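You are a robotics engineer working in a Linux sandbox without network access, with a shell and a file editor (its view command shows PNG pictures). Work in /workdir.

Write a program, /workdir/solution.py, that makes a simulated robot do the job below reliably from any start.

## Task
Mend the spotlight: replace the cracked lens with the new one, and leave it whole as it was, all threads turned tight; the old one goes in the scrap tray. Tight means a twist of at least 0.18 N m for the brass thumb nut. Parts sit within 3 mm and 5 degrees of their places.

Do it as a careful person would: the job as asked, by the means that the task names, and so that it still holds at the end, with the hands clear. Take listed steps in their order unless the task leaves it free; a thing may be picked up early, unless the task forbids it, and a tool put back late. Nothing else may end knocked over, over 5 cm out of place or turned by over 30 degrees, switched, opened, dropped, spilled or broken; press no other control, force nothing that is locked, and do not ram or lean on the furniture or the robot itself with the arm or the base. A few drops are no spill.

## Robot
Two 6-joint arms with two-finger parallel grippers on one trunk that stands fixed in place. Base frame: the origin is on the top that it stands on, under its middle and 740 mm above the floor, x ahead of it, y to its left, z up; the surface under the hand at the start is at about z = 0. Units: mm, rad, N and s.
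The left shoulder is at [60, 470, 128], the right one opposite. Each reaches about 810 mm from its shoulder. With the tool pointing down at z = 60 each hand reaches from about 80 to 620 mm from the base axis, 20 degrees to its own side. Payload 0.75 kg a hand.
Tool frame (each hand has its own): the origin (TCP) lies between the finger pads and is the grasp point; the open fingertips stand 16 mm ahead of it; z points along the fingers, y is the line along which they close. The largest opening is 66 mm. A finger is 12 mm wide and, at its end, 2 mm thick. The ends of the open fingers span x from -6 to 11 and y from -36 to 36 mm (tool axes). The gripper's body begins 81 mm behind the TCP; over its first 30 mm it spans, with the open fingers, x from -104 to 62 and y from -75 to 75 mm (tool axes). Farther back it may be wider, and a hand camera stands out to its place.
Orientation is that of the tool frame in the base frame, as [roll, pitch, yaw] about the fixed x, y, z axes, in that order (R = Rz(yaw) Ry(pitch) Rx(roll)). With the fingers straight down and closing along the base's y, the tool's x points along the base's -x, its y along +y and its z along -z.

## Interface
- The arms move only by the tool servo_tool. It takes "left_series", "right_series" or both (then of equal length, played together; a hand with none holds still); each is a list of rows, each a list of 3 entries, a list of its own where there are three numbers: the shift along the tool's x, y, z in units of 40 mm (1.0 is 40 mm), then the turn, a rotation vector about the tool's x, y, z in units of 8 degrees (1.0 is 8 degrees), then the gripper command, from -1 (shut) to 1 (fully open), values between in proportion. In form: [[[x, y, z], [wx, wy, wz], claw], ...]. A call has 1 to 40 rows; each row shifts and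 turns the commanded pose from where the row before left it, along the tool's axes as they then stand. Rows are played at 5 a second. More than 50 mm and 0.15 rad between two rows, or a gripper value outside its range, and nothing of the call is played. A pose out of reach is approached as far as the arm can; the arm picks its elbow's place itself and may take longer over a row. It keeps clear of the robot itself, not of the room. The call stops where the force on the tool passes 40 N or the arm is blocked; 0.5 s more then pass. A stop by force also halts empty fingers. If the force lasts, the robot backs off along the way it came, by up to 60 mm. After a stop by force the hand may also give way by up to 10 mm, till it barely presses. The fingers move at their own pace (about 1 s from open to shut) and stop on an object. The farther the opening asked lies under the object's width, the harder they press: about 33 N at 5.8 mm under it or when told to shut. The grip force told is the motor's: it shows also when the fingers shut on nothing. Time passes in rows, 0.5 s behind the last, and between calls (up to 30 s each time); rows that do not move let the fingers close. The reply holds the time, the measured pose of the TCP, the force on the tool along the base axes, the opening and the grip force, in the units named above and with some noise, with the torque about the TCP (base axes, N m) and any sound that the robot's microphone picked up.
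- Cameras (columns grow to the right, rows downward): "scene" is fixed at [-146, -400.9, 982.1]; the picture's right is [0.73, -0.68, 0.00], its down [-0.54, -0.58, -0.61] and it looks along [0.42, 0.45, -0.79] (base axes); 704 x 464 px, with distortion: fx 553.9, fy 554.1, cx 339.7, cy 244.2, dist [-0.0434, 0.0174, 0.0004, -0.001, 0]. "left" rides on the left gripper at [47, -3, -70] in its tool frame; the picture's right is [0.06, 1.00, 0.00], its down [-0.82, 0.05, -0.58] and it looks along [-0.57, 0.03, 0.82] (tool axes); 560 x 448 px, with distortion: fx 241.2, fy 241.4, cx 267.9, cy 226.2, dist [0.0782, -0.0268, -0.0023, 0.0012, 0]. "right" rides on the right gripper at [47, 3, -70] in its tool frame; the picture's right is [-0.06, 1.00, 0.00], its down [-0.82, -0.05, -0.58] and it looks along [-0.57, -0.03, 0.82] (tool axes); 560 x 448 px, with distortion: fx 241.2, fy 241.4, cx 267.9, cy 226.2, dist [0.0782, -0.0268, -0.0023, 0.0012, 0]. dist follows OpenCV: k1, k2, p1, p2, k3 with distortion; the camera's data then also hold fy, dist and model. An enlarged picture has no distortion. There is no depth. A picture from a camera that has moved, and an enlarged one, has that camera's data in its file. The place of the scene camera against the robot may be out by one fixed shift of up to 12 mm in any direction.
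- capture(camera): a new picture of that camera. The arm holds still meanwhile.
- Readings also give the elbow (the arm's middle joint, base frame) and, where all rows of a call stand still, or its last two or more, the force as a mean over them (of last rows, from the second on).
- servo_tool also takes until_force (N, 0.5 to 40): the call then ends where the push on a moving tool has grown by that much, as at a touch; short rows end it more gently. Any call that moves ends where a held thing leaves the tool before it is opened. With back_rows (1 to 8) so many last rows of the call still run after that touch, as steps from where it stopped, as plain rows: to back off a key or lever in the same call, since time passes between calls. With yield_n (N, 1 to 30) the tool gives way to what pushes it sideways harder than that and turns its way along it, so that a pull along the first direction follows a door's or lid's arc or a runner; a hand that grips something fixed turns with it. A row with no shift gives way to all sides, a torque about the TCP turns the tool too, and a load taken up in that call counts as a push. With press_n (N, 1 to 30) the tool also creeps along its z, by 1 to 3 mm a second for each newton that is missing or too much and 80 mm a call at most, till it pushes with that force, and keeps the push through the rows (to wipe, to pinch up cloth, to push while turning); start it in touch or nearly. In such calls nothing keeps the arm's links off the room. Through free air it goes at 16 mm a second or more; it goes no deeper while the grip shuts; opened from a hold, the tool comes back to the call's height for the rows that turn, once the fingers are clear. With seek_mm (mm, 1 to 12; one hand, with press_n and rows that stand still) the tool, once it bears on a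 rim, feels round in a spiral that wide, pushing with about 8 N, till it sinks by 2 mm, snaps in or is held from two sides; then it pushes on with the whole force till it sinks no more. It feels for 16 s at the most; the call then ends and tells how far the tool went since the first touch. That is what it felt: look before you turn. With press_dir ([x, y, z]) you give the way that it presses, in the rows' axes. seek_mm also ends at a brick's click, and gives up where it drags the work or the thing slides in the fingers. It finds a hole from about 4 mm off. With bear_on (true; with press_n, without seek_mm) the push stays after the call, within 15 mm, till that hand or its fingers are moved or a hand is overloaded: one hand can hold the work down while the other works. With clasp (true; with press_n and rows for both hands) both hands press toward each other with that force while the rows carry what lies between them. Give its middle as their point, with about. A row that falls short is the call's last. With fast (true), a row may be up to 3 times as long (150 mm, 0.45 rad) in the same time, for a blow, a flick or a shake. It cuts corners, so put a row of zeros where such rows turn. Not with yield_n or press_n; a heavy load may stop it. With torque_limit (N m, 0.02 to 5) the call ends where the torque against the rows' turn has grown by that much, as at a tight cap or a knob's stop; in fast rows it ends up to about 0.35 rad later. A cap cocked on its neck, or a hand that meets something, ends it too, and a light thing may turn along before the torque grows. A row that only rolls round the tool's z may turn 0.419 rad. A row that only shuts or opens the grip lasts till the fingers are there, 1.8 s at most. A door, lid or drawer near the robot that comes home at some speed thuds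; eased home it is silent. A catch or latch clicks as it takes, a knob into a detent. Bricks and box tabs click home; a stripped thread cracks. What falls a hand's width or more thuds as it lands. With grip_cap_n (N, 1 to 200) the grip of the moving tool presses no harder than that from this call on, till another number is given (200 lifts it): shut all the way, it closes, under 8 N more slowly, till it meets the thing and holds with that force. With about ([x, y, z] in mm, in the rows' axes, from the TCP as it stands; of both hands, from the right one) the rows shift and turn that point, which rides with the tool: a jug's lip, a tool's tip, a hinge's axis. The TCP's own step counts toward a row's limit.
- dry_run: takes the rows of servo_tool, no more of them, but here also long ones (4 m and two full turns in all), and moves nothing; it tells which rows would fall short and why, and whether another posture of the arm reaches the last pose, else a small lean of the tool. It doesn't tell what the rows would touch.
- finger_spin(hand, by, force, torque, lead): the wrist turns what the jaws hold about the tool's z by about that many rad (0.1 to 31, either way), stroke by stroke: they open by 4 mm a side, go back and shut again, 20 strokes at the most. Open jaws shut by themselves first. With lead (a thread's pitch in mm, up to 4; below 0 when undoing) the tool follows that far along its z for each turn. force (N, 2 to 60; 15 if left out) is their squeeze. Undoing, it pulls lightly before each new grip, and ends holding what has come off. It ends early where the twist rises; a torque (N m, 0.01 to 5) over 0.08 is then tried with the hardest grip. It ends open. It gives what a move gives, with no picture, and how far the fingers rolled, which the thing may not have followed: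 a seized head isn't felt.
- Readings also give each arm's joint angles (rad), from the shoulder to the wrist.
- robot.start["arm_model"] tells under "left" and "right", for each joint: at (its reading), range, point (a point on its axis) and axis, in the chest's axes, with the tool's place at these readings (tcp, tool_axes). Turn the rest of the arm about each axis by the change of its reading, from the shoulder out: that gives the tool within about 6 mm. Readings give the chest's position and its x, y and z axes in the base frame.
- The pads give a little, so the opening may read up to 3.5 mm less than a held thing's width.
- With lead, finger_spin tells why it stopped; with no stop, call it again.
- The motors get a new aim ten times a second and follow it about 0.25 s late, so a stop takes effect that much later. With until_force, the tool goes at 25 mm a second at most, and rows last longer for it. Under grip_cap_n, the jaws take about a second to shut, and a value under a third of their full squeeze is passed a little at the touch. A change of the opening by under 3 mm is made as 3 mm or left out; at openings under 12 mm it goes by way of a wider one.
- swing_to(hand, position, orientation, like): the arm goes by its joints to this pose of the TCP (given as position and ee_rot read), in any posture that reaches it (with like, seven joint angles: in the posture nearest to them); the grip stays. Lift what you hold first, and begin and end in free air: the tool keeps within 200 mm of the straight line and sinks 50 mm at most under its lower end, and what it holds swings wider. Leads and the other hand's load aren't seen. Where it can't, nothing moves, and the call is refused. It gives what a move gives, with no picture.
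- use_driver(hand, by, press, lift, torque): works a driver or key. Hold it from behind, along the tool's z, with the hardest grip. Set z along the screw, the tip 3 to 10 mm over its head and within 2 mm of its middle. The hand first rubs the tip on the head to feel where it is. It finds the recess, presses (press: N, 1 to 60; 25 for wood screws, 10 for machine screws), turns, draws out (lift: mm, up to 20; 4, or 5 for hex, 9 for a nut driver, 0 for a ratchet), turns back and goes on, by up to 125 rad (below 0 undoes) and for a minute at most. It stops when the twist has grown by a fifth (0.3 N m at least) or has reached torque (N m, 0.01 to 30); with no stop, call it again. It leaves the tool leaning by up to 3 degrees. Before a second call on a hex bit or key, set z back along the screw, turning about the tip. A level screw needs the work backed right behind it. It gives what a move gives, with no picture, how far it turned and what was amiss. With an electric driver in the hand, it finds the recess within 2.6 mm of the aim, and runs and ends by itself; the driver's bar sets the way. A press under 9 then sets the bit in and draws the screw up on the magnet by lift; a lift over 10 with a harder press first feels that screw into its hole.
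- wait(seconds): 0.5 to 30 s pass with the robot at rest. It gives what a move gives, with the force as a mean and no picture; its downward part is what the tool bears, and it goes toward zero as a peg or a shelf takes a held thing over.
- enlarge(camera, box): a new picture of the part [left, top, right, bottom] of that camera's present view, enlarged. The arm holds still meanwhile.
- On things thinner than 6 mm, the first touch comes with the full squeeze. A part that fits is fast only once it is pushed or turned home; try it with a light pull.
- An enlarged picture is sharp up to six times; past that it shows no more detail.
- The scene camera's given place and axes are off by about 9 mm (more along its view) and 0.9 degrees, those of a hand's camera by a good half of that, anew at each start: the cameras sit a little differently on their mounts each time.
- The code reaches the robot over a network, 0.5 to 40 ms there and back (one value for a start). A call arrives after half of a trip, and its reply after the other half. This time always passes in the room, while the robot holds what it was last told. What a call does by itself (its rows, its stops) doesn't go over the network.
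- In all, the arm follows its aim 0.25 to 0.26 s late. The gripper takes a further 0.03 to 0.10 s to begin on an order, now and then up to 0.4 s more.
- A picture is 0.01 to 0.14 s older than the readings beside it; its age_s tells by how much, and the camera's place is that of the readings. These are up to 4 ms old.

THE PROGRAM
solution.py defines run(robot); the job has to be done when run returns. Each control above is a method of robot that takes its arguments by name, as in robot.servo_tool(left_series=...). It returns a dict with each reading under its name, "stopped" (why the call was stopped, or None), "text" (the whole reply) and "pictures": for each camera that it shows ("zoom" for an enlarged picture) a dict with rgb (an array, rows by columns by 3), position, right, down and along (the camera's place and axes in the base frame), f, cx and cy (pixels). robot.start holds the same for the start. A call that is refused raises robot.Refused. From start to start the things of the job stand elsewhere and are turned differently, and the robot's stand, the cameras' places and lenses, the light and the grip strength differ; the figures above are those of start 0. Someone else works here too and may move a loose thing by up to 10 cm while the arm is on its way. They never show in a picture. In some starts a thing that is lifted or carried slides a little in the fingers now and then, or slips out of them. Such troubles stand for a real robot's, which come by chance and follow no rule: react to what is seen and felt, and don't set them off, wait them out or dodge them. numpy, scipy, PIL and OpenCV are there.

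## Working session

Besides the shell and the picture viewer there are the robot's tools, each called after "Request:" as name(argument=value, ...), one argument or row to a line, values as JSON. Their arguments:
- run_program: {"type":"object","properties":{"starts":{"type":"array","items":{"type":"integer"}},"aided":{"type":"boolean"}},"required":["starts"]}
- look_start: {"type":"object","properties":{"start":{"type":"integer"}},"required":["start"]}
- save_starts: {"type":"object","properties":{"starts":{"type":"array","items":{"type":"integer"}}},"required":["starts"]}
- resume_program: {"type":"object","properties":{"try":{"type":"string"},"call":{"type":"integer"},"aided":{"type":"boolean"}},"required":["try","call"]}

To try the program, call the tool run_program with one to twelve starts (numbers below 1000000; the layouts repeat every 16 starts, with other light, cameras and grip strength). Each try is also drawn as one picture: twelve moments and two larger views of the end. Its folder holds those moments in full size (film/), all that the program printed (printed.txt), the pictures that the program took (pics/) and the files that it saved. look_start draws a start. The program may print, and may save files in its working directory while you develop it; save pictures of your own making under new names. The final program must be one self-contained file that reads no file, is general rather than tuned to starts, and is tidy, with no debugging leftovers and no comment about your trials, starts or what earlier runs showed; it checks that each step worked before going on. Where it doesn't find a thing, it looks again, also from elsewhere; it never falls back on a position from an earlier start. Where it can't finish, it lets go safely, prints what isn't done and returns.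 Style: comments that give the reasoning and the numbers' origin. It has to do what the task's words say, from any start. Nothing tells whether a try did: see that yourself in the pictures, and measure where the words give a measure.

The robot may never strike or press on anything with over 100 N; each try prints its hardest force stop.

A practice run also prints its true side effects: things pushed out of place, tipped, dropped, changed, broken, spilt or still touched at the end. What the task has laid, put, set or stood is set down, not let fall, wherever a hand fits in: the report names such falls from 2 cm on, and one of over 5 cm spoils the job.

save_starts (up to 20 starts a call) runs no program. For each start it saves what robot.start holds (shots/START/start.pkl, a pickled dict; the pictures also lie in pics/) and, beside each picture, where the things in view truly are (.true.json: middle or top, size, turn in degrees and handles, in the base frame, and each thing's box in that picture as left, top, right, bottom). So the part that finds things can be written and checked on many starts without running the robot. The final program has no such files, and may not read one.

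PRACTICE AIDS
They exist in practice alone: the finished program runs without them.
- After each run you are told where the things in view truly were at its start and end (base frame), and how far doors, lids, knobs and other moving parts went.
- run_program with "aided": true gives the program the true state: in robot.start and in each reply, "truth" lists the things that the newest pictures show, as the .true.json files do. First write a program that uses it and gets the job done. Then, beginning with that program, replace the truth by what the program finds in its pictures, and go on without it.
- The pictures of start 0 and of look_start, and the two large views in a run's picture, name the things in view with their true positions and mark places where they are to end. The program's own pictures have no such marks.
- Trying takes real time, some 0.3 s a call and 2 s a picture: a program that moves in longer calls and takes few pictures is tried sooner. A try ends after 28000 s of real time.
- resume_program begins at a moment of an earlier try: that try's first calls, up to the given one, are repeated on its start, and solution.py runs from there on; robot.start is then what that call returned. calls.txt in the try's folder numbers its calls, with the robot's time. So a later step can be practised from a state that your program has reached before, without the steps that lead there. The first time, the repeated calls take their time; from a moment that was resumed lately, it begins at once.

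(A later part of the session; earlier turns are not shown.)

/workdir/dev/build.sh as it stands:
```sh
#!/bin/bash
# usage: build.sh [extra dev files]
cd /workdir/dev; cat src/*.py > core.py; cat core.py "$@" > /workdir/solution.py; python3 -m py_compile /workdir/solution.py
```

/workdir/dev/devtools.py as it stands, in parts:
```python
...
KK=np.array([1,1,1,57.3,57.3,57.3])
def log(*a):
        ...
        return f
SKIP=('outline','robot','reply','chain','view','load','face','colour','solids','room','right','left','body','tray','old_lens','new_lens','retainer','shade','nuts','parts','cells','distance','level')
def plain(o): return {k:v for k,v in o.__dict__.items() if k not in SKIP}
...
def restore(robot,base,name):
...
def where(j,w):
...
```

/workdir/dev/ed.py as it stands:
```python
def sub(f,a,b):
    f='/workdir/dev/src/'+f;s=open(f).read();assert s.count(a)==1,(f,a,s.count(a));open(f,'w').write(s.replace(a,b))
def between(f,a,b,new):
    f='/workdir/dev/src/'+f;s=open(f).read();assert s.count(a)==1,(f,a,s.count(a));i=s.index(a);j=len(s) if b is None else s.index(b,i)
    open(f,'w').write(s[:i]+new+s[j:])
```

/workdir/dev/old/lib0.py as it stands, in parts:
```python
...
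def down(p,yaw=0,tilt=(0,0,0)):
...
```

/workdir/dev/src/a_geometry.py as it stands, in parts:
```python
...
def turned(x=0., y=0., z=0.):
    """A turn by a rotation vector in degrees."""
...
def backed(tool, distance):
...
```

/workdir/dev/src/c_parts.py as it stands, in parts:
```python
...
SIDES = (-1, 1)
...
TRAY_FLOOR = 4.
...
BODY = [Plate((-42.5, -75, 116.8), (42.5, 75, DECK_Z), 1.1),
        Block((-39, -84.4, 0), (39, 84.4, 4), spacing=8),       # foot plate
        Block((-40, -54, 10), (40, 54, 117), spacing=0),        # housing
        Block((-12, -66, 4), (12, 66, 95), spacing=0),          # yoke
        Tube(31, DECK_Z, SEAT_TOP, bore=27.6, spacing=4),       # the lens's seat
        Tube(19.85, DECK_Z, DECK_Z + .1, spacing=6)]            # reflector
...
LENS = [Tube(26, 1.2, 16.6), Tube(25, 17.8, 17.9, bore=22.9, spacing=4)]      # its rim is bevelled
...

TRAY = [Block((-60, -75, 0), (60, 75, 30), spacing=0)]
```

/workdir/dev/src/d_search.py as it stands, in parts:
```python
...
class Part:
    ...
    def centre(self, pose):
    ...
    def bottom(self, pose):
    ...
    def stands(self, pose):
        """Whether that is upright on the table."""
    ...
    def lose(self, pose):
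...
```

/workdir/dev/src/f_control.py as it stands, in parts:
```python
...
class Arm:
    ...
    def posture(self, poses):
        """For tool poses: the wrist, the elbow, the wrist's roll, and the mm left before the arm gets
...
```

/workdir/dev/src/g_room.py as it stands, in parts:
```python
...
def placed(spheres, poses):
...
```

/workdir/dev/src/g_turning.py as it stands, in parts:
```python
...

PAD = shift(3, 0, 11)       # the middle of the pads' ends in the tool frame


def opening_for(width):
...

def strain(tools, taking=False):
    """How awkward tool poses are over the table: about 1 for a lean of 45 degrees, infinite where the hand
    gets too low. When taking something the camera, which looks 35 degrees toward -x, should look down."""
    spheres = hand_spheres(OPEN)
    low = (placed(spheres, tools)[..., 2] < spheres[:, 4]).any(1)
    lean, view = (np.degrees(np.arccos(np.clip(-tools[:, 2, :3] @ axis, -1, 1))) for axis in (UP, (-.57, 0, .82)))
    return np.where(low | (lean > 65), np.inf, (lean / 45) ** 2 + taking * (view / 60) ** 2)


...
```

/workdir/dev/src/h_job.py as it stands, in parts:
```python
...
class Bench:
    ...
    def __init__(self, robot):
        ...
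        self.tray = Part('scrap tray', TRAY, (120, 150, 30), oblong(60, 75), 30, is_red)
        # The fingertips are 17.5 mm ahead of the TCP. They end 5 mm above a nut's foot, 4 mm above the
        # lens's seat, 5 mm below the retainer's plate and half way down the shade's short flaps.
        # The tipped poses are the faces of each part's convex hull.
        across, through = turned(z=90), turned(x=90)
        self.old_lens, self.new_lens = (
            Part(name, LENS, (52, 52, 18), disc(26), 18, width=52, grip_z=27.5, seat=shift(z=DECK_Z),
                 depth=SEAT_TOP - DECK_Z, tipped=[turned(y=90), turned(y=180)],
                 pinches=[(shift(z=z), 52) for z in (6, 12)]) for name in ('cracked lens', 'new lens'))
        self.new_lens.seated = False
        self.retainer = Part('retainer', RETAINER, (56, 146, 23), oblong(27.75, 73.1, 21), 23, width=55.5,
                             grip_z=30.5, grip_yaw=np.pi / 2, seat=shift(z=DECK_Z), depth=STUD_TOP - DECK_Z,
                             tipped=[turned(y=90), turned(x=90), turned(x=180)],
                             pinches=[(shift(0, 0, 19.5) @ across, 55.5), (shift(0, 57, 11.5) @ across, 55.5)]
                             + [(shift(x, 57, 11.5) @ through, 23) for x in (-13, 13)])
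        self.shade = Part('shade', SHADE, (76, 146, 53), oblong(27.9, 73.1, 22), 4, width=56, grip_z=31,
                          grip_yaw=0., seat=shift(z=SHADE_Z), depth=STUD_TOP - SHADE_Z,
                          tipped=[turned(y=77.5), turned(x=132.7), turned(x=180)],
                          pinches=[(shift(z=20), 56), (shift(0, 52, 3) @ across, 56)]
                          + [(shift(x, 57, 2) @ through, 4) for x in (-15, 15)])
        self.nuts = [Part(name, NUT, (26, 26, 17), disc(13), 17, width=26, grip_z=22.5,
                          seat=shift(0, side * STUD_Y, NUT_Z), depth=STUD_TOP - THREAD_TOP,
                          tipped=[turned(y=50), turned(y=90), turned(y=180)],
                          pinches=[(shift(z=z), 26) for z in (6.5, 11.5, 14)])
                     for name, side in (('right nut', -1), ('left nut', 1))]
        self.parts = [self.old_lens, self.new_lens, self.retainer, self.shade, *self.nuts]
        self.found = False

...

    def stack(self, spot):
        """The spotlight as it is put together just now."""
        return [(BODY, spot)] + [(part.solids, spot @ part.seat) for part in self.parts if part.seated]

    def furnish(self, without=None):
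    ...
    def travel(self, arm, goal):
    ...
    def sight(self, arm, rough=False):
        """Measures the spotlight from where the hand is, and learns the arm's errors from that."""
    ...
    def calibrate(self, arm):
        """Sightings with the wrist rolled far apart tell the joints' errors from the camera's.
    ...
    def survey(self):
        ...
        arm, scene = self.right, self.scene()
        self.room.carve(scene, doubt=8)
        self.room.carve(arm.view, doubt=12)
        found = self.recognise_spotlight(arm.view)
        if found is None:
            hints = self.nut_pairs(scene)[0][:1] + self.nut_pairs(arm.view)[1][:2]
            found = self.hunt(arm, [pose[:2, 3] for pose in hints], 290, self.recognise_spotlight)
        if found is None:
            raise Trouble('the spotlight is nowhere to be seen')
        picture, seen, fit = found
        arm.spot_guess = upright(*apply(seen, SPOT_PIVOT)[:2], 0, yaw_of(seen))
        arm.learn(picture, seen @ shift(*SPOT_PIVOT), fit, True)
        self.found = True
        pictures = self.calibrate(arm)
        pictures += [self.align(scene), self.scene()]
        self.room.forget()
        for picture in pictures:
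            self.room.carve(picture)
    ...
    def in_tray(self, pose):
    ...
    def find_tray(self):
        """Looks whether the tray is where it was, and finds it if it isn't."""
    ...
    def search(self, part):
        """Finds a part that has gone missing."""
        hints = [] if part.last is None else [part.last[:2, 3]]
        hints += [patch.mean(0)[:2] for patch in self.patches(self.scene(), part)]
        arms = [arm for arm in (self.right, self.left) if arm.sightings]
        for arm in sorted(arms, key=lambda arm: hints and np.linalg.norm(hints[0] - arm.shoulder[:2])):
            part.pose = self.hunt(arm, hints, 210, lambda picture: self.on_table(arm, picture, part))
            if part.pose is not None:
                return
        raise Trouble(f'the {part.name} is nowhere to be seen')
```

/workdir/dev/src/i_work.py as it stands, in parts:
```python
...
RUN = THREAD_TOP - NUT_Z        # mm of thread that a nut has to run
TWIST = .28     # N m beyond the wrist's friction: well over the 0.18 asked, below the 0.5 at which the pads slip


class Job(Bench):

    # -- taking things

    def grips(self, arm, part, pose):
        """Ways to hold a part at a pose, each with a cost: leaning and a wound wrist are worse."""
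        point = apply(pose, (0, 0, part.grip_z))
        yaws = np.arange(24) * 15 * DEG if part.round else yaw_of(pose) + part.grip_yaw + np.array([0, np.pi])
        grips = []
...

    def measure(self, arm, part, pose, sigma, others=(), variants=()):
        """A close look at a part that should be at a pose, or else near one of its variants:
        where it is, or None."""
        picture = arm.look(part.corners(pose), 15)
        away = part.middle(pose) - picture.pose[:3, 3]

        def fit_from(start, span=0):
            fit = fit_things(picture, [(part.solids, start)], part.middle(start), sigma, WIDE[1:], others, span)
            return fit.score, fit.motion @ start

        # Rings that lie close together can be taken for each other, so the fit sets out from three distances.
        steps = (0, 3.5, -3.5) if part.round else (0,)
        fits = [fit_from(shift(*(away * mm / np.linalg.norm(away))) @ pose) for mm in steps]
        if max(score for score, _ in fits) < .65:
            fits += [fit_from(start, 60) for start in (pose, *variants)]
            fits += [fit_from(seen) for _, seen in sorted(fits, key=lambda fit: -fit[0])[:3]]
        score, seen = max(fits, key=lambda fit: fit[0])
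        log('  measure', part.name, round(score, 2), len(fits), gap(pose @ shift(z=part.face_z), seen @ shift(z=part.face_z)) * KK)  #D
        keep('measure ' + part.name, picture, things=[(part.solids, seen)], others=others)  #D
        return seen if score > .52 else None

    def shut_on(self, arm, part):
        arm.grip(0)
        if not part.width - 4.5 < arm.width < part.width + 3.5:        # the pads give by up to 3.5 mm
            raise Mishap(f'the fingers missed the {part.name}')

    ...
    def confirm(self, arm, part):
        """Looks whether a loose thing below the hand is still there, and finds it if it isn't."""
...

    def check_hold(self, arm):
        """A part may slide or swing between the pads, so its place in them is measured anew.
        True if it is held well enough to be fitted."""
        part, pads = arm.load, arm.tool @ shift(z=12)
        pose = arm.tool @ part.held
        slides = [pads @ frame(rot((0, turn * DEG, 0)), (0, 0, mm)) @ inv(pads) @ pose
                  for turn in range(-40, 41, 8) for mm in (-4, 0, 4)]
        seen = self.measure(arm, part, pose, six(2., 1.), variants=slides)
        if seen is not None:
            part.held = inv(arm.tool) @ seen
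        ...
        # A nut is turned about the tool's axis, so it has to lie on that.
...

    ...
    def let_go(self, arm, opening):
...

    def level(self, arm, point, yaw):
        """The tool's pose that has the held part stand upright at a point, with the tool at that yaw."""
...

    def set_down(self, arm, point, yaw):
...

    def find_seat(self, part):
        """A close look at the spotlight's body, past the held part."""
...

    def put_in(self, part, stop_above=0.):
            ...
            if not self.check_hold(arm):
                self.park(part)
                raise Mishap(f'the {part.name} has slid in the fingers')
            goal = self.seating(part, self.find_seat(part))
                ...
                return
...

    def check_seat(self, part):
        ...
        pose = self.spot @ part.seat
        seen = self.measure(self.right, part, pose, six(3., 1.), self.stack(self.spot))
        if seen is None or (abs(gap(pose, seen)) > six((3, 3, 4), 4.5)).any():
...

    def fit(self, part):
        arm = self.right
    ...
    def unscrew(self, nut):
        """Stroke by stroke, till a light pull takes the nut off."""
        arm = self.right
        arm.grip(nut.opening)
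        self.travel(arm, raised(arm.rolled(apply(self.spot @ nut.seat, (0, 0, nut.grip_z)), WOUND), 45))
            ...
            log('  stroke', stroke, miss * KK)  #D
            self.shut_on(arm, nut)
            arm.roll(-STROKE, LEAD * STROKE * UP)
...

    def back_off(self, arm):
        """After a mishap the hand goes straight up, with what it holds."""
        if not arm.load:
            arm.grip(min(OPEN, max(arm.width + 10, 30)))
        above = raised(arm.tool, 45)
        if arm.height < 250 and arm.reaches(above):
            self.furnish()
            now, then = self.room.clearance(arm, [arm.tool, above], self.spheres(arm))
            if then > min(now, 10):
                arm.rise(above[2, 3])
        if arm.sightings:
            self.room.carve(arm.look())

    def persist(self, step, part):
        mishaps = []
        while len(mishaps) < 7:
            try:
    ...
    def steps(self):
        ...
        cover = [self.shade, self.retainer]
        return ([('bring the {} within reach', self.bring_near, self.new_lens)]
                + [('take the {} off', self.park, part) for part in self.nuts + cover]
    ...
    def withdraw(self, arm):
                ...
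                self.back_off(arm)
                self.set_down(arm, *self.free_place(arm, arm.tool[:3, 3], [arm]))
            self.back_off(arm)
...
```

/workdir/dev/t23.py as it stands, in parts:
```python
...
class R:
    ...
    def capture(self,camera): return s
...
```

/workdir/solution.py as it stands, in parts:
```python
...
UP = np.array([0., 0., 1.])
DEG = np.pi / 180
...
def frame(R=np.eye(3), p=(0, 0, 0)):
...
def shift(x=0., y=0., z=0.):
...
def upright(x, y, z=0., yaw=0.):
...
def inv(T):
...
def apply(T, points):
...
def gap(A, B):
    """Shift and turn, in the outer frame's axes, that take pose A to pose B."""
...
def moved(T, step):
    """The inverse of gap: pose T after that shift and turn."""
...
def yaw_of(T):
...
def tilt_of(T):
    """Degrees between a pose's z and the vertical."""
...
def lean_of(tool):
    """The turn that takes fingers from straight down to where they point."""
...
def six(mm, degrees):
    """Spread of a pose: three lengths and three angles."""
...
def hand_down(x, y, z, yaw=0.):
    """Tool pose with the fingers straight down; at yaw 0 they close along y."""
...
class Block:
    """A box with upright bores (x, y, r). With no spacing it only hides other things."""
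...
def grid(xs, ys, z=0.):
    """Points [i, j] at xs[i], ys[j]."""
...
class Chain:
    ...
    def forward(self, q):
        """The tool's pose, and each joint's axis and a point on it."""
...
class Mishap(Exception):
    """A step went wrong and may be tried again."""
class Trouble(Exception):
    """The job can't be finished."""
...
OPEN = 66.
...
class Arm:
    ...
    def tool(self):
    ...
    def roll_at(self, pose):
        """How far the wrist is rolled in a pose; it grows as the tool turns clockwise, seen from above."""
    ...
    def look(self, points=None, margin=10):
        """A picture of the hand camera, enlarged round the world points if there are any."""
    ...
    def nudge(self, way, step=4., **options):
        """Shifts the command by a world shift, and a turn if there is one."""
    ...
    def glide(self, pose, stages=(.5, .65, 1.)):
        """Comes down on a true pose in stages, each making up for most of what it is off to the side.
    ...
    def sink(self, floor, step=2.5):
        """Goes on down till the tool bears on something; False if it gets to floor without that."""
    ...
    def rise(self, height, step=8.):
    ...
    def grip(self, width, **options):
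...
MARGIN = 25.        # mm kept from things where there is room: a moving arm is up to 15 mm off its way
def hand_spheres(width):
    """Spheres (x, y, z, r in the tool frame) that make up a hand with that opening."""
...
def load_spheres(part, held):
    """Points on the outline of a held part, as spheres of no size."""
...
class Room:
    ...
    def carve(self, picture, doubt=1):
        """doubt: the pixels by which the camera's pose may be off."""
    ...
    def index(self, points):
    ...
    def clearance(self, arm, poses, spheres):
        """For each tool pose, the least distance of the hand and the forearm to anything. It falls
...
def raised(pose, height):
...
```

```bash
cd /workdir/dev; python3 - <<'EOF'
from ed import *
sub('h_job.py','turned(y=77.5), turned(x=132.7)','turned(y=78.2), turned(x=132.6)')
sub('h_job.py','(6.5, 11.5, 14)','(11.5, 14, 6.5)')
sub('h_job.py','for z in (6, 12)','for z in (12, 6)')
sub('c_parts.py','TRAY = [Block((-60, -75, 0), (60, 75, 30), spacing=0)]','''TRAY = [Block(side * np.array(a), side * np.array(b), pose=shift(z=15), spacing=4) for side in SIDES       # its walls
        for a, b in (((57, -75, -15), (60, 75, 15)), ((-60, 72, -15), (60, 75, 15)))]''')
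between('g_turning.py','def strain(',None,'''def standoff(part, hold):
    """How far back from a hold the fingertips are 14 mm short of the part."""
    points = apply(inv(hold), part.outline)
    return 17.5 + 14 - points[abs(points[:, 0]) < 20, 2].min()


def strain(tools, taking=False):
    """How awkward tool poses are: about 1 for a lean of 45 degrees, and over NEVER where the hand gets too near
    the table. When it takes something its camera, which is turned 35 degrees toward -x, should look down."""
    spheres = hand_spheres(OPEN)
    low = (placed(spheres, tools)[..., 2] < spheres[:, 4]).any(1)
    lean, view = (np.degrees(np.arccos(np.clip(-tools[:, 2, :3] @ axis, -1, 1))) for axis in (UP, (-.57, 0, .82)))
    return NEVER * (low | (lean > 65)) + (lean / 45) ** 2 + taking * (view / 75) ** 2


class Turning:
    """The ways to hold a part, as tool poses in its frame. The hand's body lets it lean by 44 degrees one way
    and 53 the other, so a part that lies on its back is set down on its edge in between."""

    def __init__(self, part):
        self.rests = np.array([rest @ turned(z=turn) for rest in part.rests for turn in (0, 180)])
        ways = []
        for rank, (pinch, width) in enumerate(part.pinches):
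            spheres = hand_spheres(opening_for(width))
            for turn, angle, flip in itertools.product((0, 180), range(0, 360, 10), (0, 180)):
                hold = turned(z=turn) @ pinch @ turned(y=angle) @ turned(z=flip) @ inv(PAD)
                if (cdist(apply(hold, spheres[:, :3]), part.outline).min(1) > spheres[:, 3] - 1.5).all():
                    ways.append((hold, width, rank))
        self.holds, self.widths, ranks = map(np.array, zip(*ways))
        laying, taking = (np.array([strain(rest @ self.holds, flag) for rest in self.rests]) for flag in (False, True))
        # From each rest the cheapest way to upright is worked out backward. A new grip counts 3.
        self.left_to_do = np.where(self.rests[:, 2, 2] > .99, 0, NEVER)
        for _ in range(4):
            self.after = (laying + self.left_to_do[:, None]).min(0) + .15 * ranks
            self.left_to_do = np.minimum(self.left_to_do, 3 + (taking + self.after).min(1))
        self.next_hold = self.holds[(taking + self.after).argmin(1)]
''')
sub('g_turning.py','in the tool frame\n','in the tool frame\nNEVER = 100.\n')
between('i_work.py','class Job(Bench):','    def measure(','''NUT_OPENING = 34.       # any wider, the fingers would meet the shade's flaps as they go round a nut


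class Job(Bench):

    def __init__(self, robot):
        super().__init__(robot)
        self.turning = {part: Turning(part) for part in self.parts}

    # -- taking things

    def room_for(self, arm, tools, width):
        """The clearance of the open hand at each of these poses and on its way in."""
        spheres = hand_spheres(opening_for(width))
        return np.min([self.room.clearance(arm, backed(tools, back), spheres) for back in (0, 35)], axis=0)

    def fitting_hold(self, part):
        """The right hand's best hold on a standing part that is to be fitted: (its room, the hold)."""
        yaws = np.arange(24) * 15 * DEG if part.round else part.grip_yaw + np.array([0, np.pi])
        # On a lens it may lean a little, about the fingertips and so that the pads stay upright.
        ways = list(itertools.product(yaws, (0, -12, 12) if part.solids is LENS else (0,)))
        holds = np.array([hand_down(0, 0, part.grip_z, yaw) @ shift(z=14) @ turned(y=lean) @ shift(z=-14)
                          for yaw, lean in ways])
        self.furnish(without=part)
        room = self.room_for(self.right, part.pose @ holds, part.width)
        # A long part is better put back with the same end forward.
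        costs = [25 * (lean != 0) + 30 * (not part.round and yaw != yaws[0]) for yaw, lean in ways]
        best = np.argmin(costs + abs(self.right.posture(part.pose @ holds)[2]) + 3 * np.maximum(0, 22 - room))
        log('  grip', part.name, 'room', round(room[best]), 'roll', round(self.right.roll_at(part.pose @ holds[best]), 2), 'lean', ways[best][1])  #D
        return room[best], holds[best]

    def moving_hold(self, arm, part):
        """A hand's best hold on a part, however it lies, for getting it upright and into the open:
        (cost, room, the part's pose, the hold, its width)."""
        ways, choices = self.turning[part], []
        self.furnish(without=part)
        for turn in range(0, 180, 15) if part.round else (0,):
            tools = part.pose @ turned(z=turn) @ ways.holds
            room = np.zeros(len(tools))
            for width in set(ways.widths):
                room[ways.widths == width] = self.room_for(arm, tools[ways.widths == width], width)
            costs = strain(raised(tools, 1.5), True) + ways.after + np.maximum(0, 22 - room) / 5 + NEVER * (room <= 0)
            best = costs.argmin()
            choices.append((costs[best], room[best], part.pose @ turned(z=turn), ways.holds[best], ways.widths[best]))
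        return min(choices, key=lambda choice: choice[0])

''')
between('i_work.py','    def shut_on(','    def check_hold(','''    def confirm(self, arm, part, pose, sigma):
        """Where exactly a part is that should be at a pose."""
        seen = self.measure(arm, part, pose, sigma, self.stack(self.spot))
        if seen is None:
            part.lose(pose)
            raise Mishap(f'the {part.name} is not where it was')
        return seen

    def shut_on(self, arm, part, width):
        arm.grip(0)
        arm.gripped = arm.width
        if not max(width - 4.5, 1) < arm.width < width + 3.5:       # the pads give by up to 3.5 mm
            raise Mishap(f'the fingers missed the {part.name}')

    def grasp(self, arm, part, pose, hold, width, sigma):
        """From behind a hold: a last look, then in and shut."""
        arm.glide(backed(pose @ hold, standoff(part, hold)), (.8, 1.))
        seen = self.confirm(arm, part, pose, sigma)
        miss = arm.glide(seen @ hold)
        log('  at grip', miss * KK)  #D
        if arm.sink(arm.height + miss[2] + 1.5):
            raise Mishap(f'something keeps the fingers off the {part.name}')
        self.shut_on(arm, part, width)
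        log('  shut', part.name, arm.width, arm.tool[:3, 3])  #D
        arm.load, part.held = part, inv(arm.tool) @ seen
        part.held[1, 3] -= (part.held @ hold)[1, 3]         # the fingers have centred it
        part.pose, part.seated = None, False

    def pick(self, arm, part, hold, width):
        """Takes a loose part. Someone may move it, so it is looked at twice on the way in."""
        arm.grip(opening_for(width))
        self.furnish()
        hovers = [backed(part.pose @ hold, standoff(part, hold) + more) for more in (55, 35, 10)]
        self.travel(arm, hovers[np.minimum(self.room.clearance(arm, hovers, self.spheres(arm)), 15).argmax()])
        part.pose = self.confirm(arm, part, part.pose, six(5., (1., 1., 4.)))
        on_spotlight = part.bottom(part.pose) > 100
        self.grasp(arm, part, part.pose, hold, width, six(3., (.7, .7, 2.)))
        arm.rise(arm.height + (65 if on_spotlight else 35))     # it may be on a stud

    def take_off(self, part):
        """Lifts a part straight off the spotlight."""
        arm = self.right
        arm.grip(OPEN)
        hold = hand_down(0, 0, part.grip_z, part.grip_yaw or 0.)
        self.travel(arm, raised(self.spot @ part.seat @ hold, 45))
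        self.sight(arm)
        self.grasp(arm, part, self.spot @ part.seat, hold, part.width, six(1.5, (.3, .3, .7)))
        arm.rise(arm.height + part.depth + 25, 4.)

    def make_ready(self, part):
        """Empties the hands, and sees to it that a loose part stands upright where the right hand can take it."""
        for _ in range(7):
            for arm in (self.left, self.right):
                if arm.load:
                    self.lay_down(arm)
            if part.pose is None and not part.seated:
                self.search(part)
            if part.seated:
                return
            room = self.fitting_hold(part)[0] if part.stands(part.pose) else -np.inf
            if room > 8:
                return
            # The right hand has the first choice, as the left one must bring the part over afterward.
            arm, (cost, more_room, pose, hold, width) = min(
                ((arm, self.moving_hold(arm, part)) for arm in (self.right, self.left)),
                key=lambda choice: choice[1][0] + 2 * (choice[0] is self.left))
            log('  move', part.name, arm.side, 'cost', round(cost, 1), 'room', round(more_room), 'tilt', round(tilt_of(pose)), 'lean', lean_of(pose @ hold)[:2] / DEG, 'pinch', (hold @ PAD)[:3, 3], width)  #D
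            if room > 0 and more_room < room + 4:
                return
            if cost > NEVER:
                part.lose(part.pose)
                raise Mishap(f'neither hand can get at the {part.name}')
            if not arm.sightings:
                arm.spot_guess = self.spot
                for picture in self.calibrate(arm):
                    self.room.carve(picture)
                continue
            part.pose = pose
            self.pick(arm, part, hold, width)
        raise Mishap(f"the {part.name} won't stand upright")

    def take(self, part):
        """Gets a part into the right hand, from wherever it is."""
        self.make_ready(part)
        if not part.seated:
            self.pick(self.right, part, self.fitting_hold(part)[1], part.width)
        elif part in self.nuts:
            self.unscrew(part)
        else:
            self.take_off(part)

''')
between('i_work.py','    def level(self','    def find_seat(','''    def set_down(self, arm, pose):
        part = arm.load
        self.travel(arm, raised(pose @ inv(part.held), 40))
        self.check_hold(arm)
        goal = pose @ inv(part.held)
        arm.glide(raised(goal, 6), (.7, 1.))
        doubt = 7 + (180 - tilt_of(goal)) / 10      # the arm's errors were learnt with the fingers down
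        if not arm.sink(goal[2, 3] - 5 - doubt) or arm.height > goal[2, 3] + doubt:
            raise Mishap(f'the {part.name} finds no footing there')
        log('  down', part.name, gap(goal, arm.tool) * KK, 'tilt', round(tilt_of(pose)))  #D
        part.pose = moved(pose, gap(pose, arm.tool @ part.held) * (1, 1, 0, 0, 0, 1))
        self.let_go(arm, opening_for(arm.gripped))
        arm.nudge(-max(45, standoff(part, inv(part.held))) * arm.tool[:3, 2], 8.)

    def free_place(self, arm, rest, places, wish, taker=None, next_hold=None):
        """The best pose for the held part to lie in, as in rest but at one of the places and turned about.
        It leaves room for the hand that is to take it next, and for the fingers round other loose parts."""
        part = arm.load
        self.furnish()
        spheres = np.vstack([hand_spheres(opening_for(arm.gripped)), load_spheres(part, part.held, 0)])
        places = places[self.room.distance[self.room.index(places)] > part.size.min() / 2 + 10]
        places = places[np.argsort(np.linalg.norm(places[:, :2] - wish[:2], axis=1))[:400]]
        costs = np.linalg.norm(places[:, :2] - wish[:2], axis=1)
        for other in self.parts:
            if other.pose is not None:
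                apart = np.linalg.norm((places - other.pose[:3, 3])[:, :2], axis=1) - other.radius - part.radius
                costs += 3 * np.maximum(0, 35 - apart)
        choices = []
        for yaw in range(0, 360, 15) if len(places) else ():
            poses = np.array([turned(z=yaw) @ rest] * len(places))
            poses[:, :3, 3] += places - part.centre(poses[0]) * (1, 1, 0)
            tools = raised(poses @ inv(part.held), 2)
            clear = np.min([self.room.clearance(arm, raised(tools, up), spheres) for up in (0, 40)], axis=0)
            total = costs + 12 * np.maximum(0, MARGIN - clear) + 15 * abs(arm.posture(tools)[2]) + 1e4 * (clear < 5)
            if taker:
                total += 10 * np.clip(MARGIN - self.room_for(taker, poses @ next_hold, part.width), 0, 60)
            choices.append((total.min(), clear[total.argmin()], poses[total.argmin()]))
        _, clear, pose = min(choices, key=lambda choice: choice[0], default=(0, 0, None))
        if clear < 5:
            raise Mishap(f'there is no room for the {part.name}')
        log('  place for', part.name, pose[:3, 3], 'tilt', round(tilt_of(pose)), 'lean', lean_of(pose @ inv(part.held))[:2] / DEG, 'clear', round(clear), 'cost', round(_))  #D
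        return pose

    def lay_down(self, arm):
        """Sets the held part down on the bare table, upright or else in the way that leads there soonest."""
        part, ways = arm.load, self.turning[arm.load]
        hold = inv(part.held)
        way = np.argmin(strain(raised(ways.rests @ hold, 3)) + ways.left_to_do)
        if ways.left_to_do[way]:
            taker, next_hold = arm, ways.next_hold[way]
        else:
            yaw = np.arctan2(-hold[0, 1], hold[1, 1]) if part.round else part.grip_yaw
            taker, next_hold = self.right, hand_down(0, 0, part.grip_z, yaw)
        wish = apply(self.spot, (-90, -190, 0) if arm is self.right else (-130, 90, 0))
        places = grid(np.arange(100, 560, 15), np.arange(-560, 400, 15)).reshape(-1, 3)
        self.set_down(arm, self.free_place(arm, ways.rests[way], places, wish, taker, next_hold))

    def park(self, part):
        self.make_ready(part)
        if part.seated:
            self.take(part)
            self.lay_down(self.right)

    def scrap(self, part):
        arm, tray = self.right, self.tray
        self.take(part)
        self.find_tray()
        places = apply(tray.pose, grid(np.arange(-15, 16, 5), np.arange(-30, 31, 5), TRAY_FLOOR).reshape(-1, 3))
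        self.set_down(arm, self.free_place(arm, np.eye(4), places, tray.pose[:3, 3]))
        self.find_tray()
        if not self.in_tray(self.confirm(arm, part, part.pose, six(5., 1.))):
            raise Mishap(f'the {part.name} lies beside the tray')

    # -- putting them in

    def seating(self, part, seat):
        """The tool's pose that has the held part at a seat; a round one is put in with the fingers along y."""
        if part.round:
            seat = upright(*seat[:3, 3], yaw_of(hand_down(0, 0, 0) @ part.held))
        return seat @ inv(part.held)

''')
sub('i_work.py','''                self.park(part)
                raise Mishap(f'the {part.name} has slid''','''                raise Mishap(f'the {part.name} has slid''')
between('i_work.py','''        seen = self.measure(self.right, part, pose, six(3., 1.)''','''    def fit(self''','''        if (abs(gap(pose, self.confirm(self.right, part, pose, six(3., 1.)))) > six((3, 3, 4), 4.5)).any():
            part.lose(pose)
            raise Mishap(f"the {part.name} doesn't sit in its place")

''')
s=open('src/i_work.py').read()
s=s.replace('nut.opening','NUT_OPENING').replace('self.shut_on(arm, nut)','self.shut_on(arm, nut, nut.width)').replace('self.bring_near, self.new_lens','self.make_ready, self.new_lens').replace('len(mishaps) < 7','len(mishaps) < 10')
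s=s.replace("which the pads slip\n\n\nNUT_OPENING","which the pads slip\nNUT_OPENING")
open('src/i_work.py','w').write(s)
between('i_work.py','    def back_off(','    def persist(','''    def back_off(self, arm):
        """After a mishap the hand goes straight back, with what it holds."""
        if not arm.load:
            arm.grip(min(OPEN, max(arm.width + 10, 30)))
        if arm.height < 250:
            self.furnish()
            now, then = self.room.clearance(arm, [arm.tool, backed(arm.tool, 45)], self.spheres(arm))
            if then > min(now, 10):
                arm.nudge(-45 * arm.tool[:3, 2], 8.)
        if arm.sightings:
            self.room.carve(arm.look(), doubt=2)

''')
sub('i_work.py',"self.set_down(arm, *self.free_place(arm, arm.tool[:3, 3], [arm]))","self.lay_down(arm)")
# a part doesn't hide itself twice
sub('h_job.py','''    def stack(self, spot):
        """The spotlight as it is put together just now."""
        return [(BODY, spot)] + [(part.solids, spot @ part.seat) for part in self.parts if part.seated]
''','''    def stack(self, spot, without=None):
        """The spotlight as it is put together just now."""
        return [(BODY, spot)] + [(part.solids, spot @ part.seat) for part in self.parts
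                                 if part.seated and part is not without]
''')
sub('i_work.py',"seen = self.measure(arm, part, pose, sigma, self.stack(self.spot))","seen = self.measure(arm, part, pose, sigma, self.stack(self.spot, without=part))")
sub('h_job.py','''            if part.pose is not None:
                return
        raise''','''            if part.pose is not None:
                break
        else:
            raise''')
sub('h_job.py','''is nowhere to be seen')
''' if False else '''            raise Trouble(f'the {part.name} is nowhere to be seen')
''','''            raise Trouble(f'the {part.name} is nowhere to be seen')
        if not part.round and part.last is not None:        # most likely it has the same end forward
            part.pose = min((part.pose @ turned(z=turn) for turn in (0, 180)),
                            key=lambda pose: np.linalg.norm(gap(part.last, pose)[3:]))
''')
EOF
sed -i "s/^SKIP=('outline',/SKIP=('turning','outline',/" devtools.py; ./build.sh devtools.py
cat > t37.py <<'EOF'
import pickle,time,sys
src=open('/workdir/solution.py').read();exec(src)
LOGF=sys.stdout
class Fake:
    Refused=Exception
    def __init__(s):s.start={}
import os;os.chdir('/tmp')
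t=time.time();j=restore(Fake(),'026_start32','s5');a=j.right;print('init',time.time()-t)
w,e,roll,lee=a.posture(a.tool[None]);print(a.q,roll,lee)
for p in (j.nuts[0],j.new_lens,j.retainer,j.shade):
    T=j.turning[p];print(p.name,len(T.holds),T.left_to_do)
    for k in range(2,len(T.rests),2):
        h=T.next_hold[k];k2=np.argmin(strain(T.rests@h)+T.left_to_do)
        print('  tilt',round(tilt_of(T.rests[k])),'pinch',(h@PAD)[:3,3],'close',h[:3,1],'lean',round(180-tilt_of(T.rests[k]@h)),'-> tilt',round(tilt_of(T.rests[k2])),'lean',round(180-tilt_of(T.rests[k2]@h)),'standoff',round(standoff(p,h)))
EOF
python3 t37.py
```

```text
init 0.37215280532836914
[ 0.7  -0.04  1.85 -0.02  1.37  0.02] [0.] [119.77]
right nut 432 [ 0.    0.    3.65  3.65  5.03  5.03 10.36 10.36]
  tilt 50 pinch [ 0.   0.  11.5] close [ 0.  1. -0.] lean 30 -> tilt 0 lean 20 standoff 30
  tilt 90 pinch [ 0.   0.  11.5] close [ 0.  1. -0.] lean 40 -> tilt 0 lean 50 standoff 34
  tilt 180 pinch [0.  0.  6.5] close [0. 1. 0.] lean 40 -> tilt 90 lean 50 standoff 31
new lens 288 [ 0.    0.    5.03  5.03 10.21 10.21]
  tilt 90 pinch [ 0.  0. 12.] close [ 0.  1. -0.] lean 40 -> tilt 0 lean 50 standoff 43
  tilt 180 pinch [0. 0. 6.] close [0. 1. 0.] lean 40 -> tilt 90 lean 50 standoff 41
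retainer 450 [ 0.    0.   10.36 10.36  5.03  5.03 10.21 10.21]
  tilt 90 pinch [-13.   57.   11.5] close [-0. -0. -1.] lean 40 -> tilt 90 lean 50 standoff 42
  tilt 90 pinch [ 0.   0.  19.5] close [ 1.  0. -0.] lean 40 -> tilt 0 lean 50 standoff 46
  tilt 180 pinch [ 0.  57.  11.5] close [ 1. -0. -0.] lean 40 -> tilt 90 lean 50 standoff 40
shade 392 [ 0.    0.    4.51  4.51 10.9  10.9  14.65 14.65]
  tilt 78 pinch [ 0.  0. 20.] close [0. 1. 0.] lean 38 -> tilt 0 lean 40 standoff 70
  tilt 133 pinch [-15.  57.   2.] close [0. 0. 1.] lean 62 -> tilt 78 lean 41 standoff 39
  tilt 180 pinch [ 0. 52.  3.] close [-1.  0.  0.] lean 30 -> tilt 133 lean 17 standoff 33
```

```bash
cd /workdir/dev; cat >> devtools.py <<'EOF'
def truth(j,part):
    r=j.robot.capture(camera='scene');w={'right nut':'nut','left nut':'nut'}.get(part.name,part.name)
    log('TRUTH',[(t['name'],t['centre'],t['yaw'],t.get('tilt')) for t in r.get('truth',[]) if w in t['name'] and 'centre' in t],'believed',None if part.pose is None else (part.centre(part.pose),round(tilt_of(part.pose))))
def tip(j,part,k):
    """puts a part into rest k, by the planner run backward"""
    old=j.turning[part];T=copy.copy(old);j.turning[part]=T
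    laying,taking=(np.array([strain(rest@T.holds,flag) for rest in T.rests]) for flag in(False,True))
    T.left_to_do=np.where(np.arange(len(T.rests))//2==k,0,NEVER)
    for _ in range(4):
        T.after=(laying+T.left_to_do[:,None]).min(0);T.left_to_do=np.minimum(T.left_to_do,3+(taking+T.after).min(1))
    T.next_hold=T.holds[(taking+T.after).argmin(1)]
    try:
        for _ in range(5):
            if part.pose is None:j.search(part)
            if min(np.linalg.norm(part.pose[2,:3]-T.rests[2*k+i][2,:3]) for i in(0,1))<.15 or (part.round and abs(part.pose[2,2]-T.rests[2*k][2,2])<.1):break
            cost,room,part.pose,hold,width=j.moving_hold(j.right,part);log('  tipmove',round(cost,1),round(room))
            j.pick(j.right,part,hold,width);j.lay_down(j.right)
    finally:j.turning[part]=old
EOF
cat > y4.py <<'EOF'
def run(robot):
    j=restore(robot,'026_start37','s6')
    for part,k in ((j.nuts[0],1),(j.nuts[0],3),(j.new_lens,2)):
        log('=====',part.name,k)
        try:
            j.persist(lambda p:tip(j,p,k),part);truth(j,part)
            part.lose(part.pose)
            j.persist(j.make_ready,part);truth(j,part)
        except Trouble as e:log('TROUBLE',e)
    log('END')
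EOF
./build.sh devtools.py y4.py; grep CHECKP ../runs/026_start37/log.txt | tr '\n' ' '
```

```text
[  44   57.9] CHECKPOINT s11 call 44 [  44   57.9] CHECKPOINT s10 call 44 [  92  158.8] CHECKPOINT s9 call 92 [ 141  251.7] CHECKPOINT s8 call 141 [ 165  283.7] CHECKPOINT s7 call 165 [ 190  316.0] CHECKPOINT s6 call 190 [ 222  356.4] CHECKPOINT s5 call 222 [ 253  395.4] CHECKPOINT s4 call 253 [ 299  442.3] CHECKPOINT s3 call 299 [ 337  481.1] CHECKPOINT s2 call 337 [ 404  618.1] CHECKPOINT s1 call 404 [ 469  742.0] CHECKPOINT s0 call 469 
```

Request:
resume_program(
  try="026_start37",
  call=190,
  aided=true,
)

```text
start 37: the program ran to its end; ended at 646 s after 238 calls; force stops 0; side effects: none; picture: runs/027_start37/film.png
truly, at the start (base frame, mm): new lens middle [246.0, -220.0, 9.0], turned -28.0 degrees; lens retainer middle [290.0, -80.0, 137.0], turned -90.0 degrees; light shade middle [290.0, -80.0, 174.0], turned -90.0 degrees; brass thumb nut middle [290.0, -20.0, 160.0], turned -90.0 degrees; brass thumb nut middle [290.0, -140.0, 160.0], turned -90.0 degrees; cracked lens middle [290.0, -80.0, 134.0], turned -90.0 degrees; scrap tray top [490.0, -336.0, 4.0], turned -87.0 degrees; leaflet middle [449.0, 315.0, 133.0], turned -89.0 degrees; stopwatch middle [160.0, 340.0, 9.0], turned -78.0 degrees; scrap tray middle [490.0, -336.0, 15.0], turned -87.0 degrees
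truly, at the end (base frame, mm): new lens middle [181.0, -337.0, 9.0], turned -27.0 degrees; lens retainer middle [317.0, -427.0, 12.0], turned -124.0 degrees; light shade middle [138.0, -111.0, 26.0], turned -34.0 degrees; brass thumb nut middle [256.0, -307.0, 9.0], turned 168.0 degrees; brass thumb nut middle [179.0, -262.0, 9.0], turned 7.0 degrees; cracked lens middle [290.0, -80.0, 134.0], turned -90.0 degrees; scrap tray top [490.0, -336.0, 4.0], turned -87.0 degrees; leaflet middle [449.0, 315.0, 133.0], turned -89.0 degrees; scrap tray middle [490.0, -336.0, 15.0], turned -87.0 degrees; stopwatch middle [160.0, 340.0, 9.0], turned -78.0 degrees
solution.py:748: RuntimeWarning: invalid value encountered in divide
  elbow = self.shoulder + run * out + (np.sqrt(np.maximum(UPPER_ARM ** 2 - run ** 2, 0))
Trying again: the right nut is not where it was.
```

```bash
cd /workdir/dev; ./lg 027_start37 230
```

```text
[   0    0.0] ===== right nut 1
[   0    0.0]   tipmove 0.6 22
[ 194  323.9]   measure right nut 0.7 3 [ 0.01 -1.56 -0.61  0.6   0.71 -0.  ]
[ 198  328.6]   measure right nut 0.7 3 [-0.59  0.65  0.27  0.03 -0.22 -0.02]
[ 201  332.0]   at grip [ 0.14  0.15  0.9  -0.11  0.02 -0.  ]
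[ 202  333.1]   shut right nut 24.5 [ 156.18 -240.59   18.18]
[ 203  334.6]   place for right nut [ 193.26 -325.64    6.01] tilt 50  clear 25 cost 92
[ 206  344.1]   measure right nut 0.74 40 [-0.83  1.4   0.57 -5.23 -3.02 -0.14]
[ 206  344.1]   held [-3.67  0.05 17.14] tilt 36.0 w 24.5
[ 211  349.6]   down right nut [ 0.83  1.88  0.94 -0.15 -0.39  0.14] tilt 50
[ 215  353.9] TRUTH [('brass thumb nut', [256.0, -307.0, 9.0], 168.0, 0), ('brass thumb nut', [193.0, -320.0, 11.0], -80.0, 51)] believed (array([ 190.94, -318.16,   11.47]), 50)
[ 216  353.9] scene fit(0.78 n695) [ 22.04 -15.53  -0.16]
[ 221  361.8]   identify right nut 50 [(np.float64(0.63), fit(0.65 n94), 50, [-2.0, 2.1]), (np.float64(0.6), fit(0.62 n92), 50, [-2.5, 1.6]), (np.float64(0.34), fit(0.36 n91), 50, [2.3, 1.5]), (np.float64(0.31), fit(0.34 n96), 0, 
[ 221  361.8]   move right nut right cost 0.8 room 23 tilt 52  pinch [ 0.  0. 14.] 26
[ 225  369.2]   measure right nut 0.66 3 [ 1.5   0.91  1.04  0.   -0.04  0.6 ]
[ 229  373.9]   measure right nut 0.68 3 [-0.58  0.64  0.44 -0.06 -0.02 -0.29]
[ 232  376.9]   at grip [-0.62  0.15  0.55  0.13  0.16  0.03]
[ 233  378.0]   shut right nut 22.8 [ 179.73 -309.5    21.58]
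[ 234  379.5]   place for right nut [ 190. -275.    0.] tilt 0  clear 26 cost 47
[ 237  385.2]   measure right nut 0.75 3 [-0.03  0.11 -0.13 -0.36  0.51 -0.  ]
[ 237  385.2]   held [ 6.93  0.15 23.15] tilt 19.2 w 22.8
[ 242  390.0]   down right nut [ 0.1   0.39  0.52  0.25 -0.14 -0.41] tilt 0
[ 245  393.3]   grip right nut room 23 roll 0.2 lean 0
[ 246  393.3] TRUTH [('brass thumb nut', [256.0, -307.0, 9.0], 168.0, 0), ('brass thumb nut', [197.0, -276.0, 9.0], -7.0, 0)] believed (array([ 190.16, -274.5 ,    8.5 ]), 0)
[ 246  393.3] ===== right nut 3
[ 246  393.3]   tipmove 8.4 15
[ 250  400.9]   measure right nut 0.71 7 [ 2.66  0.18 -0.3   1.36  0.06  0.58]
[ 254  405.7]   measure right nut 0.64 7 [-0.43  0.8   0.45 -0.36  0.6   0.12]
[ 257  408.9]   at grip [ 0.73 -0.41  0.08 -0.02 -0.03 -0.12]
[ 258  410.0]   shut right nut 22.8 [ 184.15 -268.76   20.55]
[ 259  411.5]   place for right nut [ 153.99 -283.99   12.91] tilt 90  clear 25 cost 79
[ 262  417.5]   measure right nut 0.65 40 [ 0.21 -0.11 -0.44  1.04  1.04 -0.35]
[ 262  417.5]   held [-6.16  0.01 21.2 ] tilt 41.6 w 22.8
[ 268  423.8]   down right nut [ 0.04  1.87 -0.27  0.71  0.27 -0.17] tilt 90
[ 271  427.1]   tipmove 2.0 30
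[ 275  434.1]   measure right nut 0.6 7 [ 2.72 -1.9  -0.26 -0.13 -0.39  0.86]
[ 279  439.1]   measure right nut 0.51 7 [-0.42  0.61  0.52 -0.05 -0.05 -0.78]
[ 279  439.1] MISHAP the right nut is not where it was
[ 285  443.8] scene fit(0.78 n695) [ 22.08 -15.51  -0.23]
[ 290  451.8]   identify right nut 50 [(np.float64(0.62), fit(0.62 n110), 90, [-0.6, 1.0]), (np.float64(0.54), fit(0.55 n110), 90, [-0.4, 1.6]), (np.float64(0.32), fit(0.35 n100), 90, [3.6, 0.2]), (np.float64(0.32), fit(0.32 n98),
[ 290  451.8]   tipmove 2.1 30
[ 294  460.0]   measure right nut 0.6 7 [ 1.26  2.4  -0.11  1.26  0.13  0.63]
[ 298  464.9]   measure right nut 0.57 7 [-0.44  0.55  0.15  0.09  0.09 -0.04]
[ 301  468.0]   at grip [-0.15 -0.6   0.62 -0.   -0.1   0.01]
[ 302  469.1]   shut right nut 22.8 [ 154.57 -281.7    18.13]
[ 303  470.6]   place for right nut [ 190.  -305.    16.9] tilt 180  clear 26 cost 676
[ 306  478.1]   measure right nut 0.51 40 [ 0.01  0.34  0.11  0.28 -0.32 -0.  ]
[ 306  478.1]   held [-1.66  0.    5.9 ] tilt 130.0 w 22.8
[ 312  484.2]   down right nut [ 0.55 -0.01  1.07 -0.08 -0.35 -0.  ] tilt 180
[ 316  488.4] TRUTH [('brass thumb nut', [256.0, -307.0, 9.0], 168.0, 0), ('brass thumb nut', [195.0, -308.0, 9.0], -68.0, 180)] believed (array([ 190.57, -305.02,    8.4 ]), 180)
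[ 317  488.4] scene fit(0.78 n695) [ 22.06 -15.52  -0.19]
[ 322  497.2]   identify right nut 50 [(np.float64(0.59), fit(0.59 n80), 180, [-0.2, 0.4]), (np.float64(0.52), fit(0.54 n96), 0, [-1.7, 2.6]), (np.float64(0.27), fit(0.30 n93), 50, [0.2, 3.9]), (np.float64(0.25), fit(0.28 n92), 50
[ 322  497.2]   move right nut right cost 7.4 room 26 tilt 180  pinch [0.  0.  6.5] 26
[ 326  505.0]   measure right nut 0.59 7 [ 1.54  1.5   1.29  0.52 -0.13  0.21]
[ 330  509.9]   measure right nut 0.59 7 [-0.26  0.73 -0.07  0.31 -0.07 -0.02]
[ 333  513.2]   at grip [-0.07  0.2  -0.69 -0.06  0.25  0.17]
[ 334  514.4]   shut right nut 22.8 [ 183.94 -299.61   17.75]
[ 335  515.9]   place for right nut [ 166.01 -296.01   12.91] tilt 90  clear 26 cost 79
[ 338  522.0]   measure right nut 0.5 40 [-0.33 -0.23 -0.56 -0.01 -0.01  0.08]
[ 338  522.0]   held [ 6.7  -0.05  5.29] tilt 139.8 w 22.8
[ 344  528.1]   down right nut [ 0.99  1.32 -0.5   0.71  0.28 -0.62] tilt 90
[ 347  531.6]   move right nut right cost 2.0 room 30 tilt 90  pinch [ 0.   0.  11.5] 26
[ 351  539.5]   measure right nut 0.67 3 [ 1.92 -1.8  -2.61 -0.03 -0.03 -0.36]
[ 355  544.2]   measure right nut 0.63 7 [-0.66  1.14  1.25 -0.1  -0.09 -0.14]
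[ 358  547.8]   at grip [-0.72  0.   -0.12  0.04  0.13  0.14]
[ 359  549.4]   shut right nut 22.8 [ 154.47 -280.75   17.87]
[ 360  550.9]   place for right nut [ 175. -260.    0.] tilt 0  clear 23 cost 81
[ 363  558.0]   measure right nut 0.62 40 [-1.03  0.43  0.56  0.12 -0.27  0.27]
[ 363  558.0]   held [11.32  0.07 16.56] tilt 49.6 w 22.8
[ 368  563.4]   down right nut [-0.87  1.86  2.    0.42 -0.75  0.45] tilt 0
[ 371  566.7]   grip right nut room 25 roll -0.24 lean 0
[ 372  566.7] TRUTH [('brass thumb nut', [256.0, -307.0, 9.0], 168.0, 0), ('brass thumb nut', [179.0, -262.0, 9.0], 7.0, 0)] believed (array([ 174.39, -257.95,    8.5 ]), 0)
[ 372  566.7] ===== new lens 2
[ 372  566.7]   tipmove 7.7 20
[ 376  573.4]   measure new lens 0.92 7 [-1.58  1.89  0.03  0.04  0.01 -0.01]
[ 380  578.4]   measure new lens 0.93 3 [ 0.33  0.42  0.62 -0.05 -0.16 -0.  ]
[ 383  581.8]   at grip [ 0.18  0.55 -0.31  0.06  0.28 -0.26]
[ 384  583.2]   shut new lens 50.4 [ 242.4  -224.3    20.21]
[ 385  584.7]   place for new lens [  92.21 -255.5    25.96] tilt 90  clear 23 cost 161
[ 388  593.7]   measure new lens 0.72 3 [-0.16 -0.22 -1.   -0.01 -0.02  0.06]
[ 388  593.7]   held [-3.11  0.14 20.62] tilt 30.1 w 50.4
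[ 393  598.5]   down new lens [ 0.68  0.96  1.23  0.29  0.18 -0.39] tilt 90
[ 396  602.3]   tipmove 2.0 32
[ 400  609.4]   measure new lens 0.58 7 [ 2.86  1.11  1.72  0.55 -0.53 -0.46]
[ 404  614.1]   measure new lens 0.58 7 [-0.33  0.49 -0.53  0.35  0.33 -0.  ]
[ 407  617.9]   at grip [-0.07 -0.25  0.37  0.07 -0.05 -0.05]
[ 408  619.5]   shut new lens 49.9 [  93.04 -250.9    32.85]
[ 409  621.0]   place for new lens [ 175.  -335.    17.9] tilt 180  clear 24 cost 727
[ 412  627.0]   measure new lens 0.68 3 [ 0.82 -0.4   0.58  0.18  1.    0.  ]
[ 412  627.0]   held [-1.21  0.14  4.56] tilt 131.1 w 49.9
[ 417  631.8]   down new lens [ 1.19 -0.25  1.65  0.18  0.51 -0.48] tilt 180
[ 421  635.2] TRUTH [('new lens', [181.0, -337.0, 9.0], -27.0, 180)] believed (array([ 176.18, -335.21,    8.9 ]), 180)
[ 422  635.2] scene fit(0.78 n695) [ 22.18 -15.42  -0.45]
[ 427  644.7]   identify new lens 26 [(np.float64(0.8), fit(0.80 n204), 0, [-0.7, 0.5]), (np.float64(0.53), fit(0.80 n80), 180, [-10.1, 2.6]), (np.float64(0.24), fit(0.25 n147), 90, [-0.4, 2.2]), (np.float64(0.18), fit(0.18 n142),
[ 427  644.7]   grip new lens room 15 roll -0.14 lean 12
[ 428  644.7] TRUTH [('new lens', [181.0, -337.0, 9.0], -27.0, 180)] believed (array([ 174.69, -336.53,    8.49]), 1)
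[ 428  644.7] END
```

```bash
cd /workdir/dev; python3 kview.py 027_start37; 
```

```text
[(0, 'measure right nut'), (1, 'measure right nut'), (2, 'measure right nut'), (3, 'scene'), (4, 'identify right nut'), (5, 'measure right nut'), (6, 'measure right nut'), (7, 'measure right nut'), (8, 'measure right nut'), (9, 'measure right nut'), (10, 'measure right nut'), (11, 'measure right nut'), (12, 'measure right nut'), (13, 'scene'), (14, 'identify right nut'), (15, 'measure right nut'), (16, 'measure right nut'), (17, 'measure right nut'), (18, 'scene'), (19, 'identify right nut'), (20, 'measure right nut'), (21, 'measure right nut'), (22, 'measure right nut'), (23, 'measure right nut'), (24, 'measure right nut'), (25, 'measure right nut'), (26, 'measure new lens'), (27, 'measure new lens'), (28, 'measure new lens'), (29, 'measure new lens'), (30, 'measure new lens'), (31, 'measure new lens'), (32, 'scene'), (33, 'identify new lens')]
```

```bash
cd /workdir/dev; python3 kview.py 027_start37 4 6 12 17 19 21 22 28 29 30n 31n 33n 27n; python3 -c "
import cv2;i=cv2.imread('/workdir/pics/a.png');cv2.imwrite('/workdir/pics/a.png',cv2.resize(i,None,fx=.8,fy=.8,interpolation=cv2.INTER_AREA))"
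```

```text
(no output)
```

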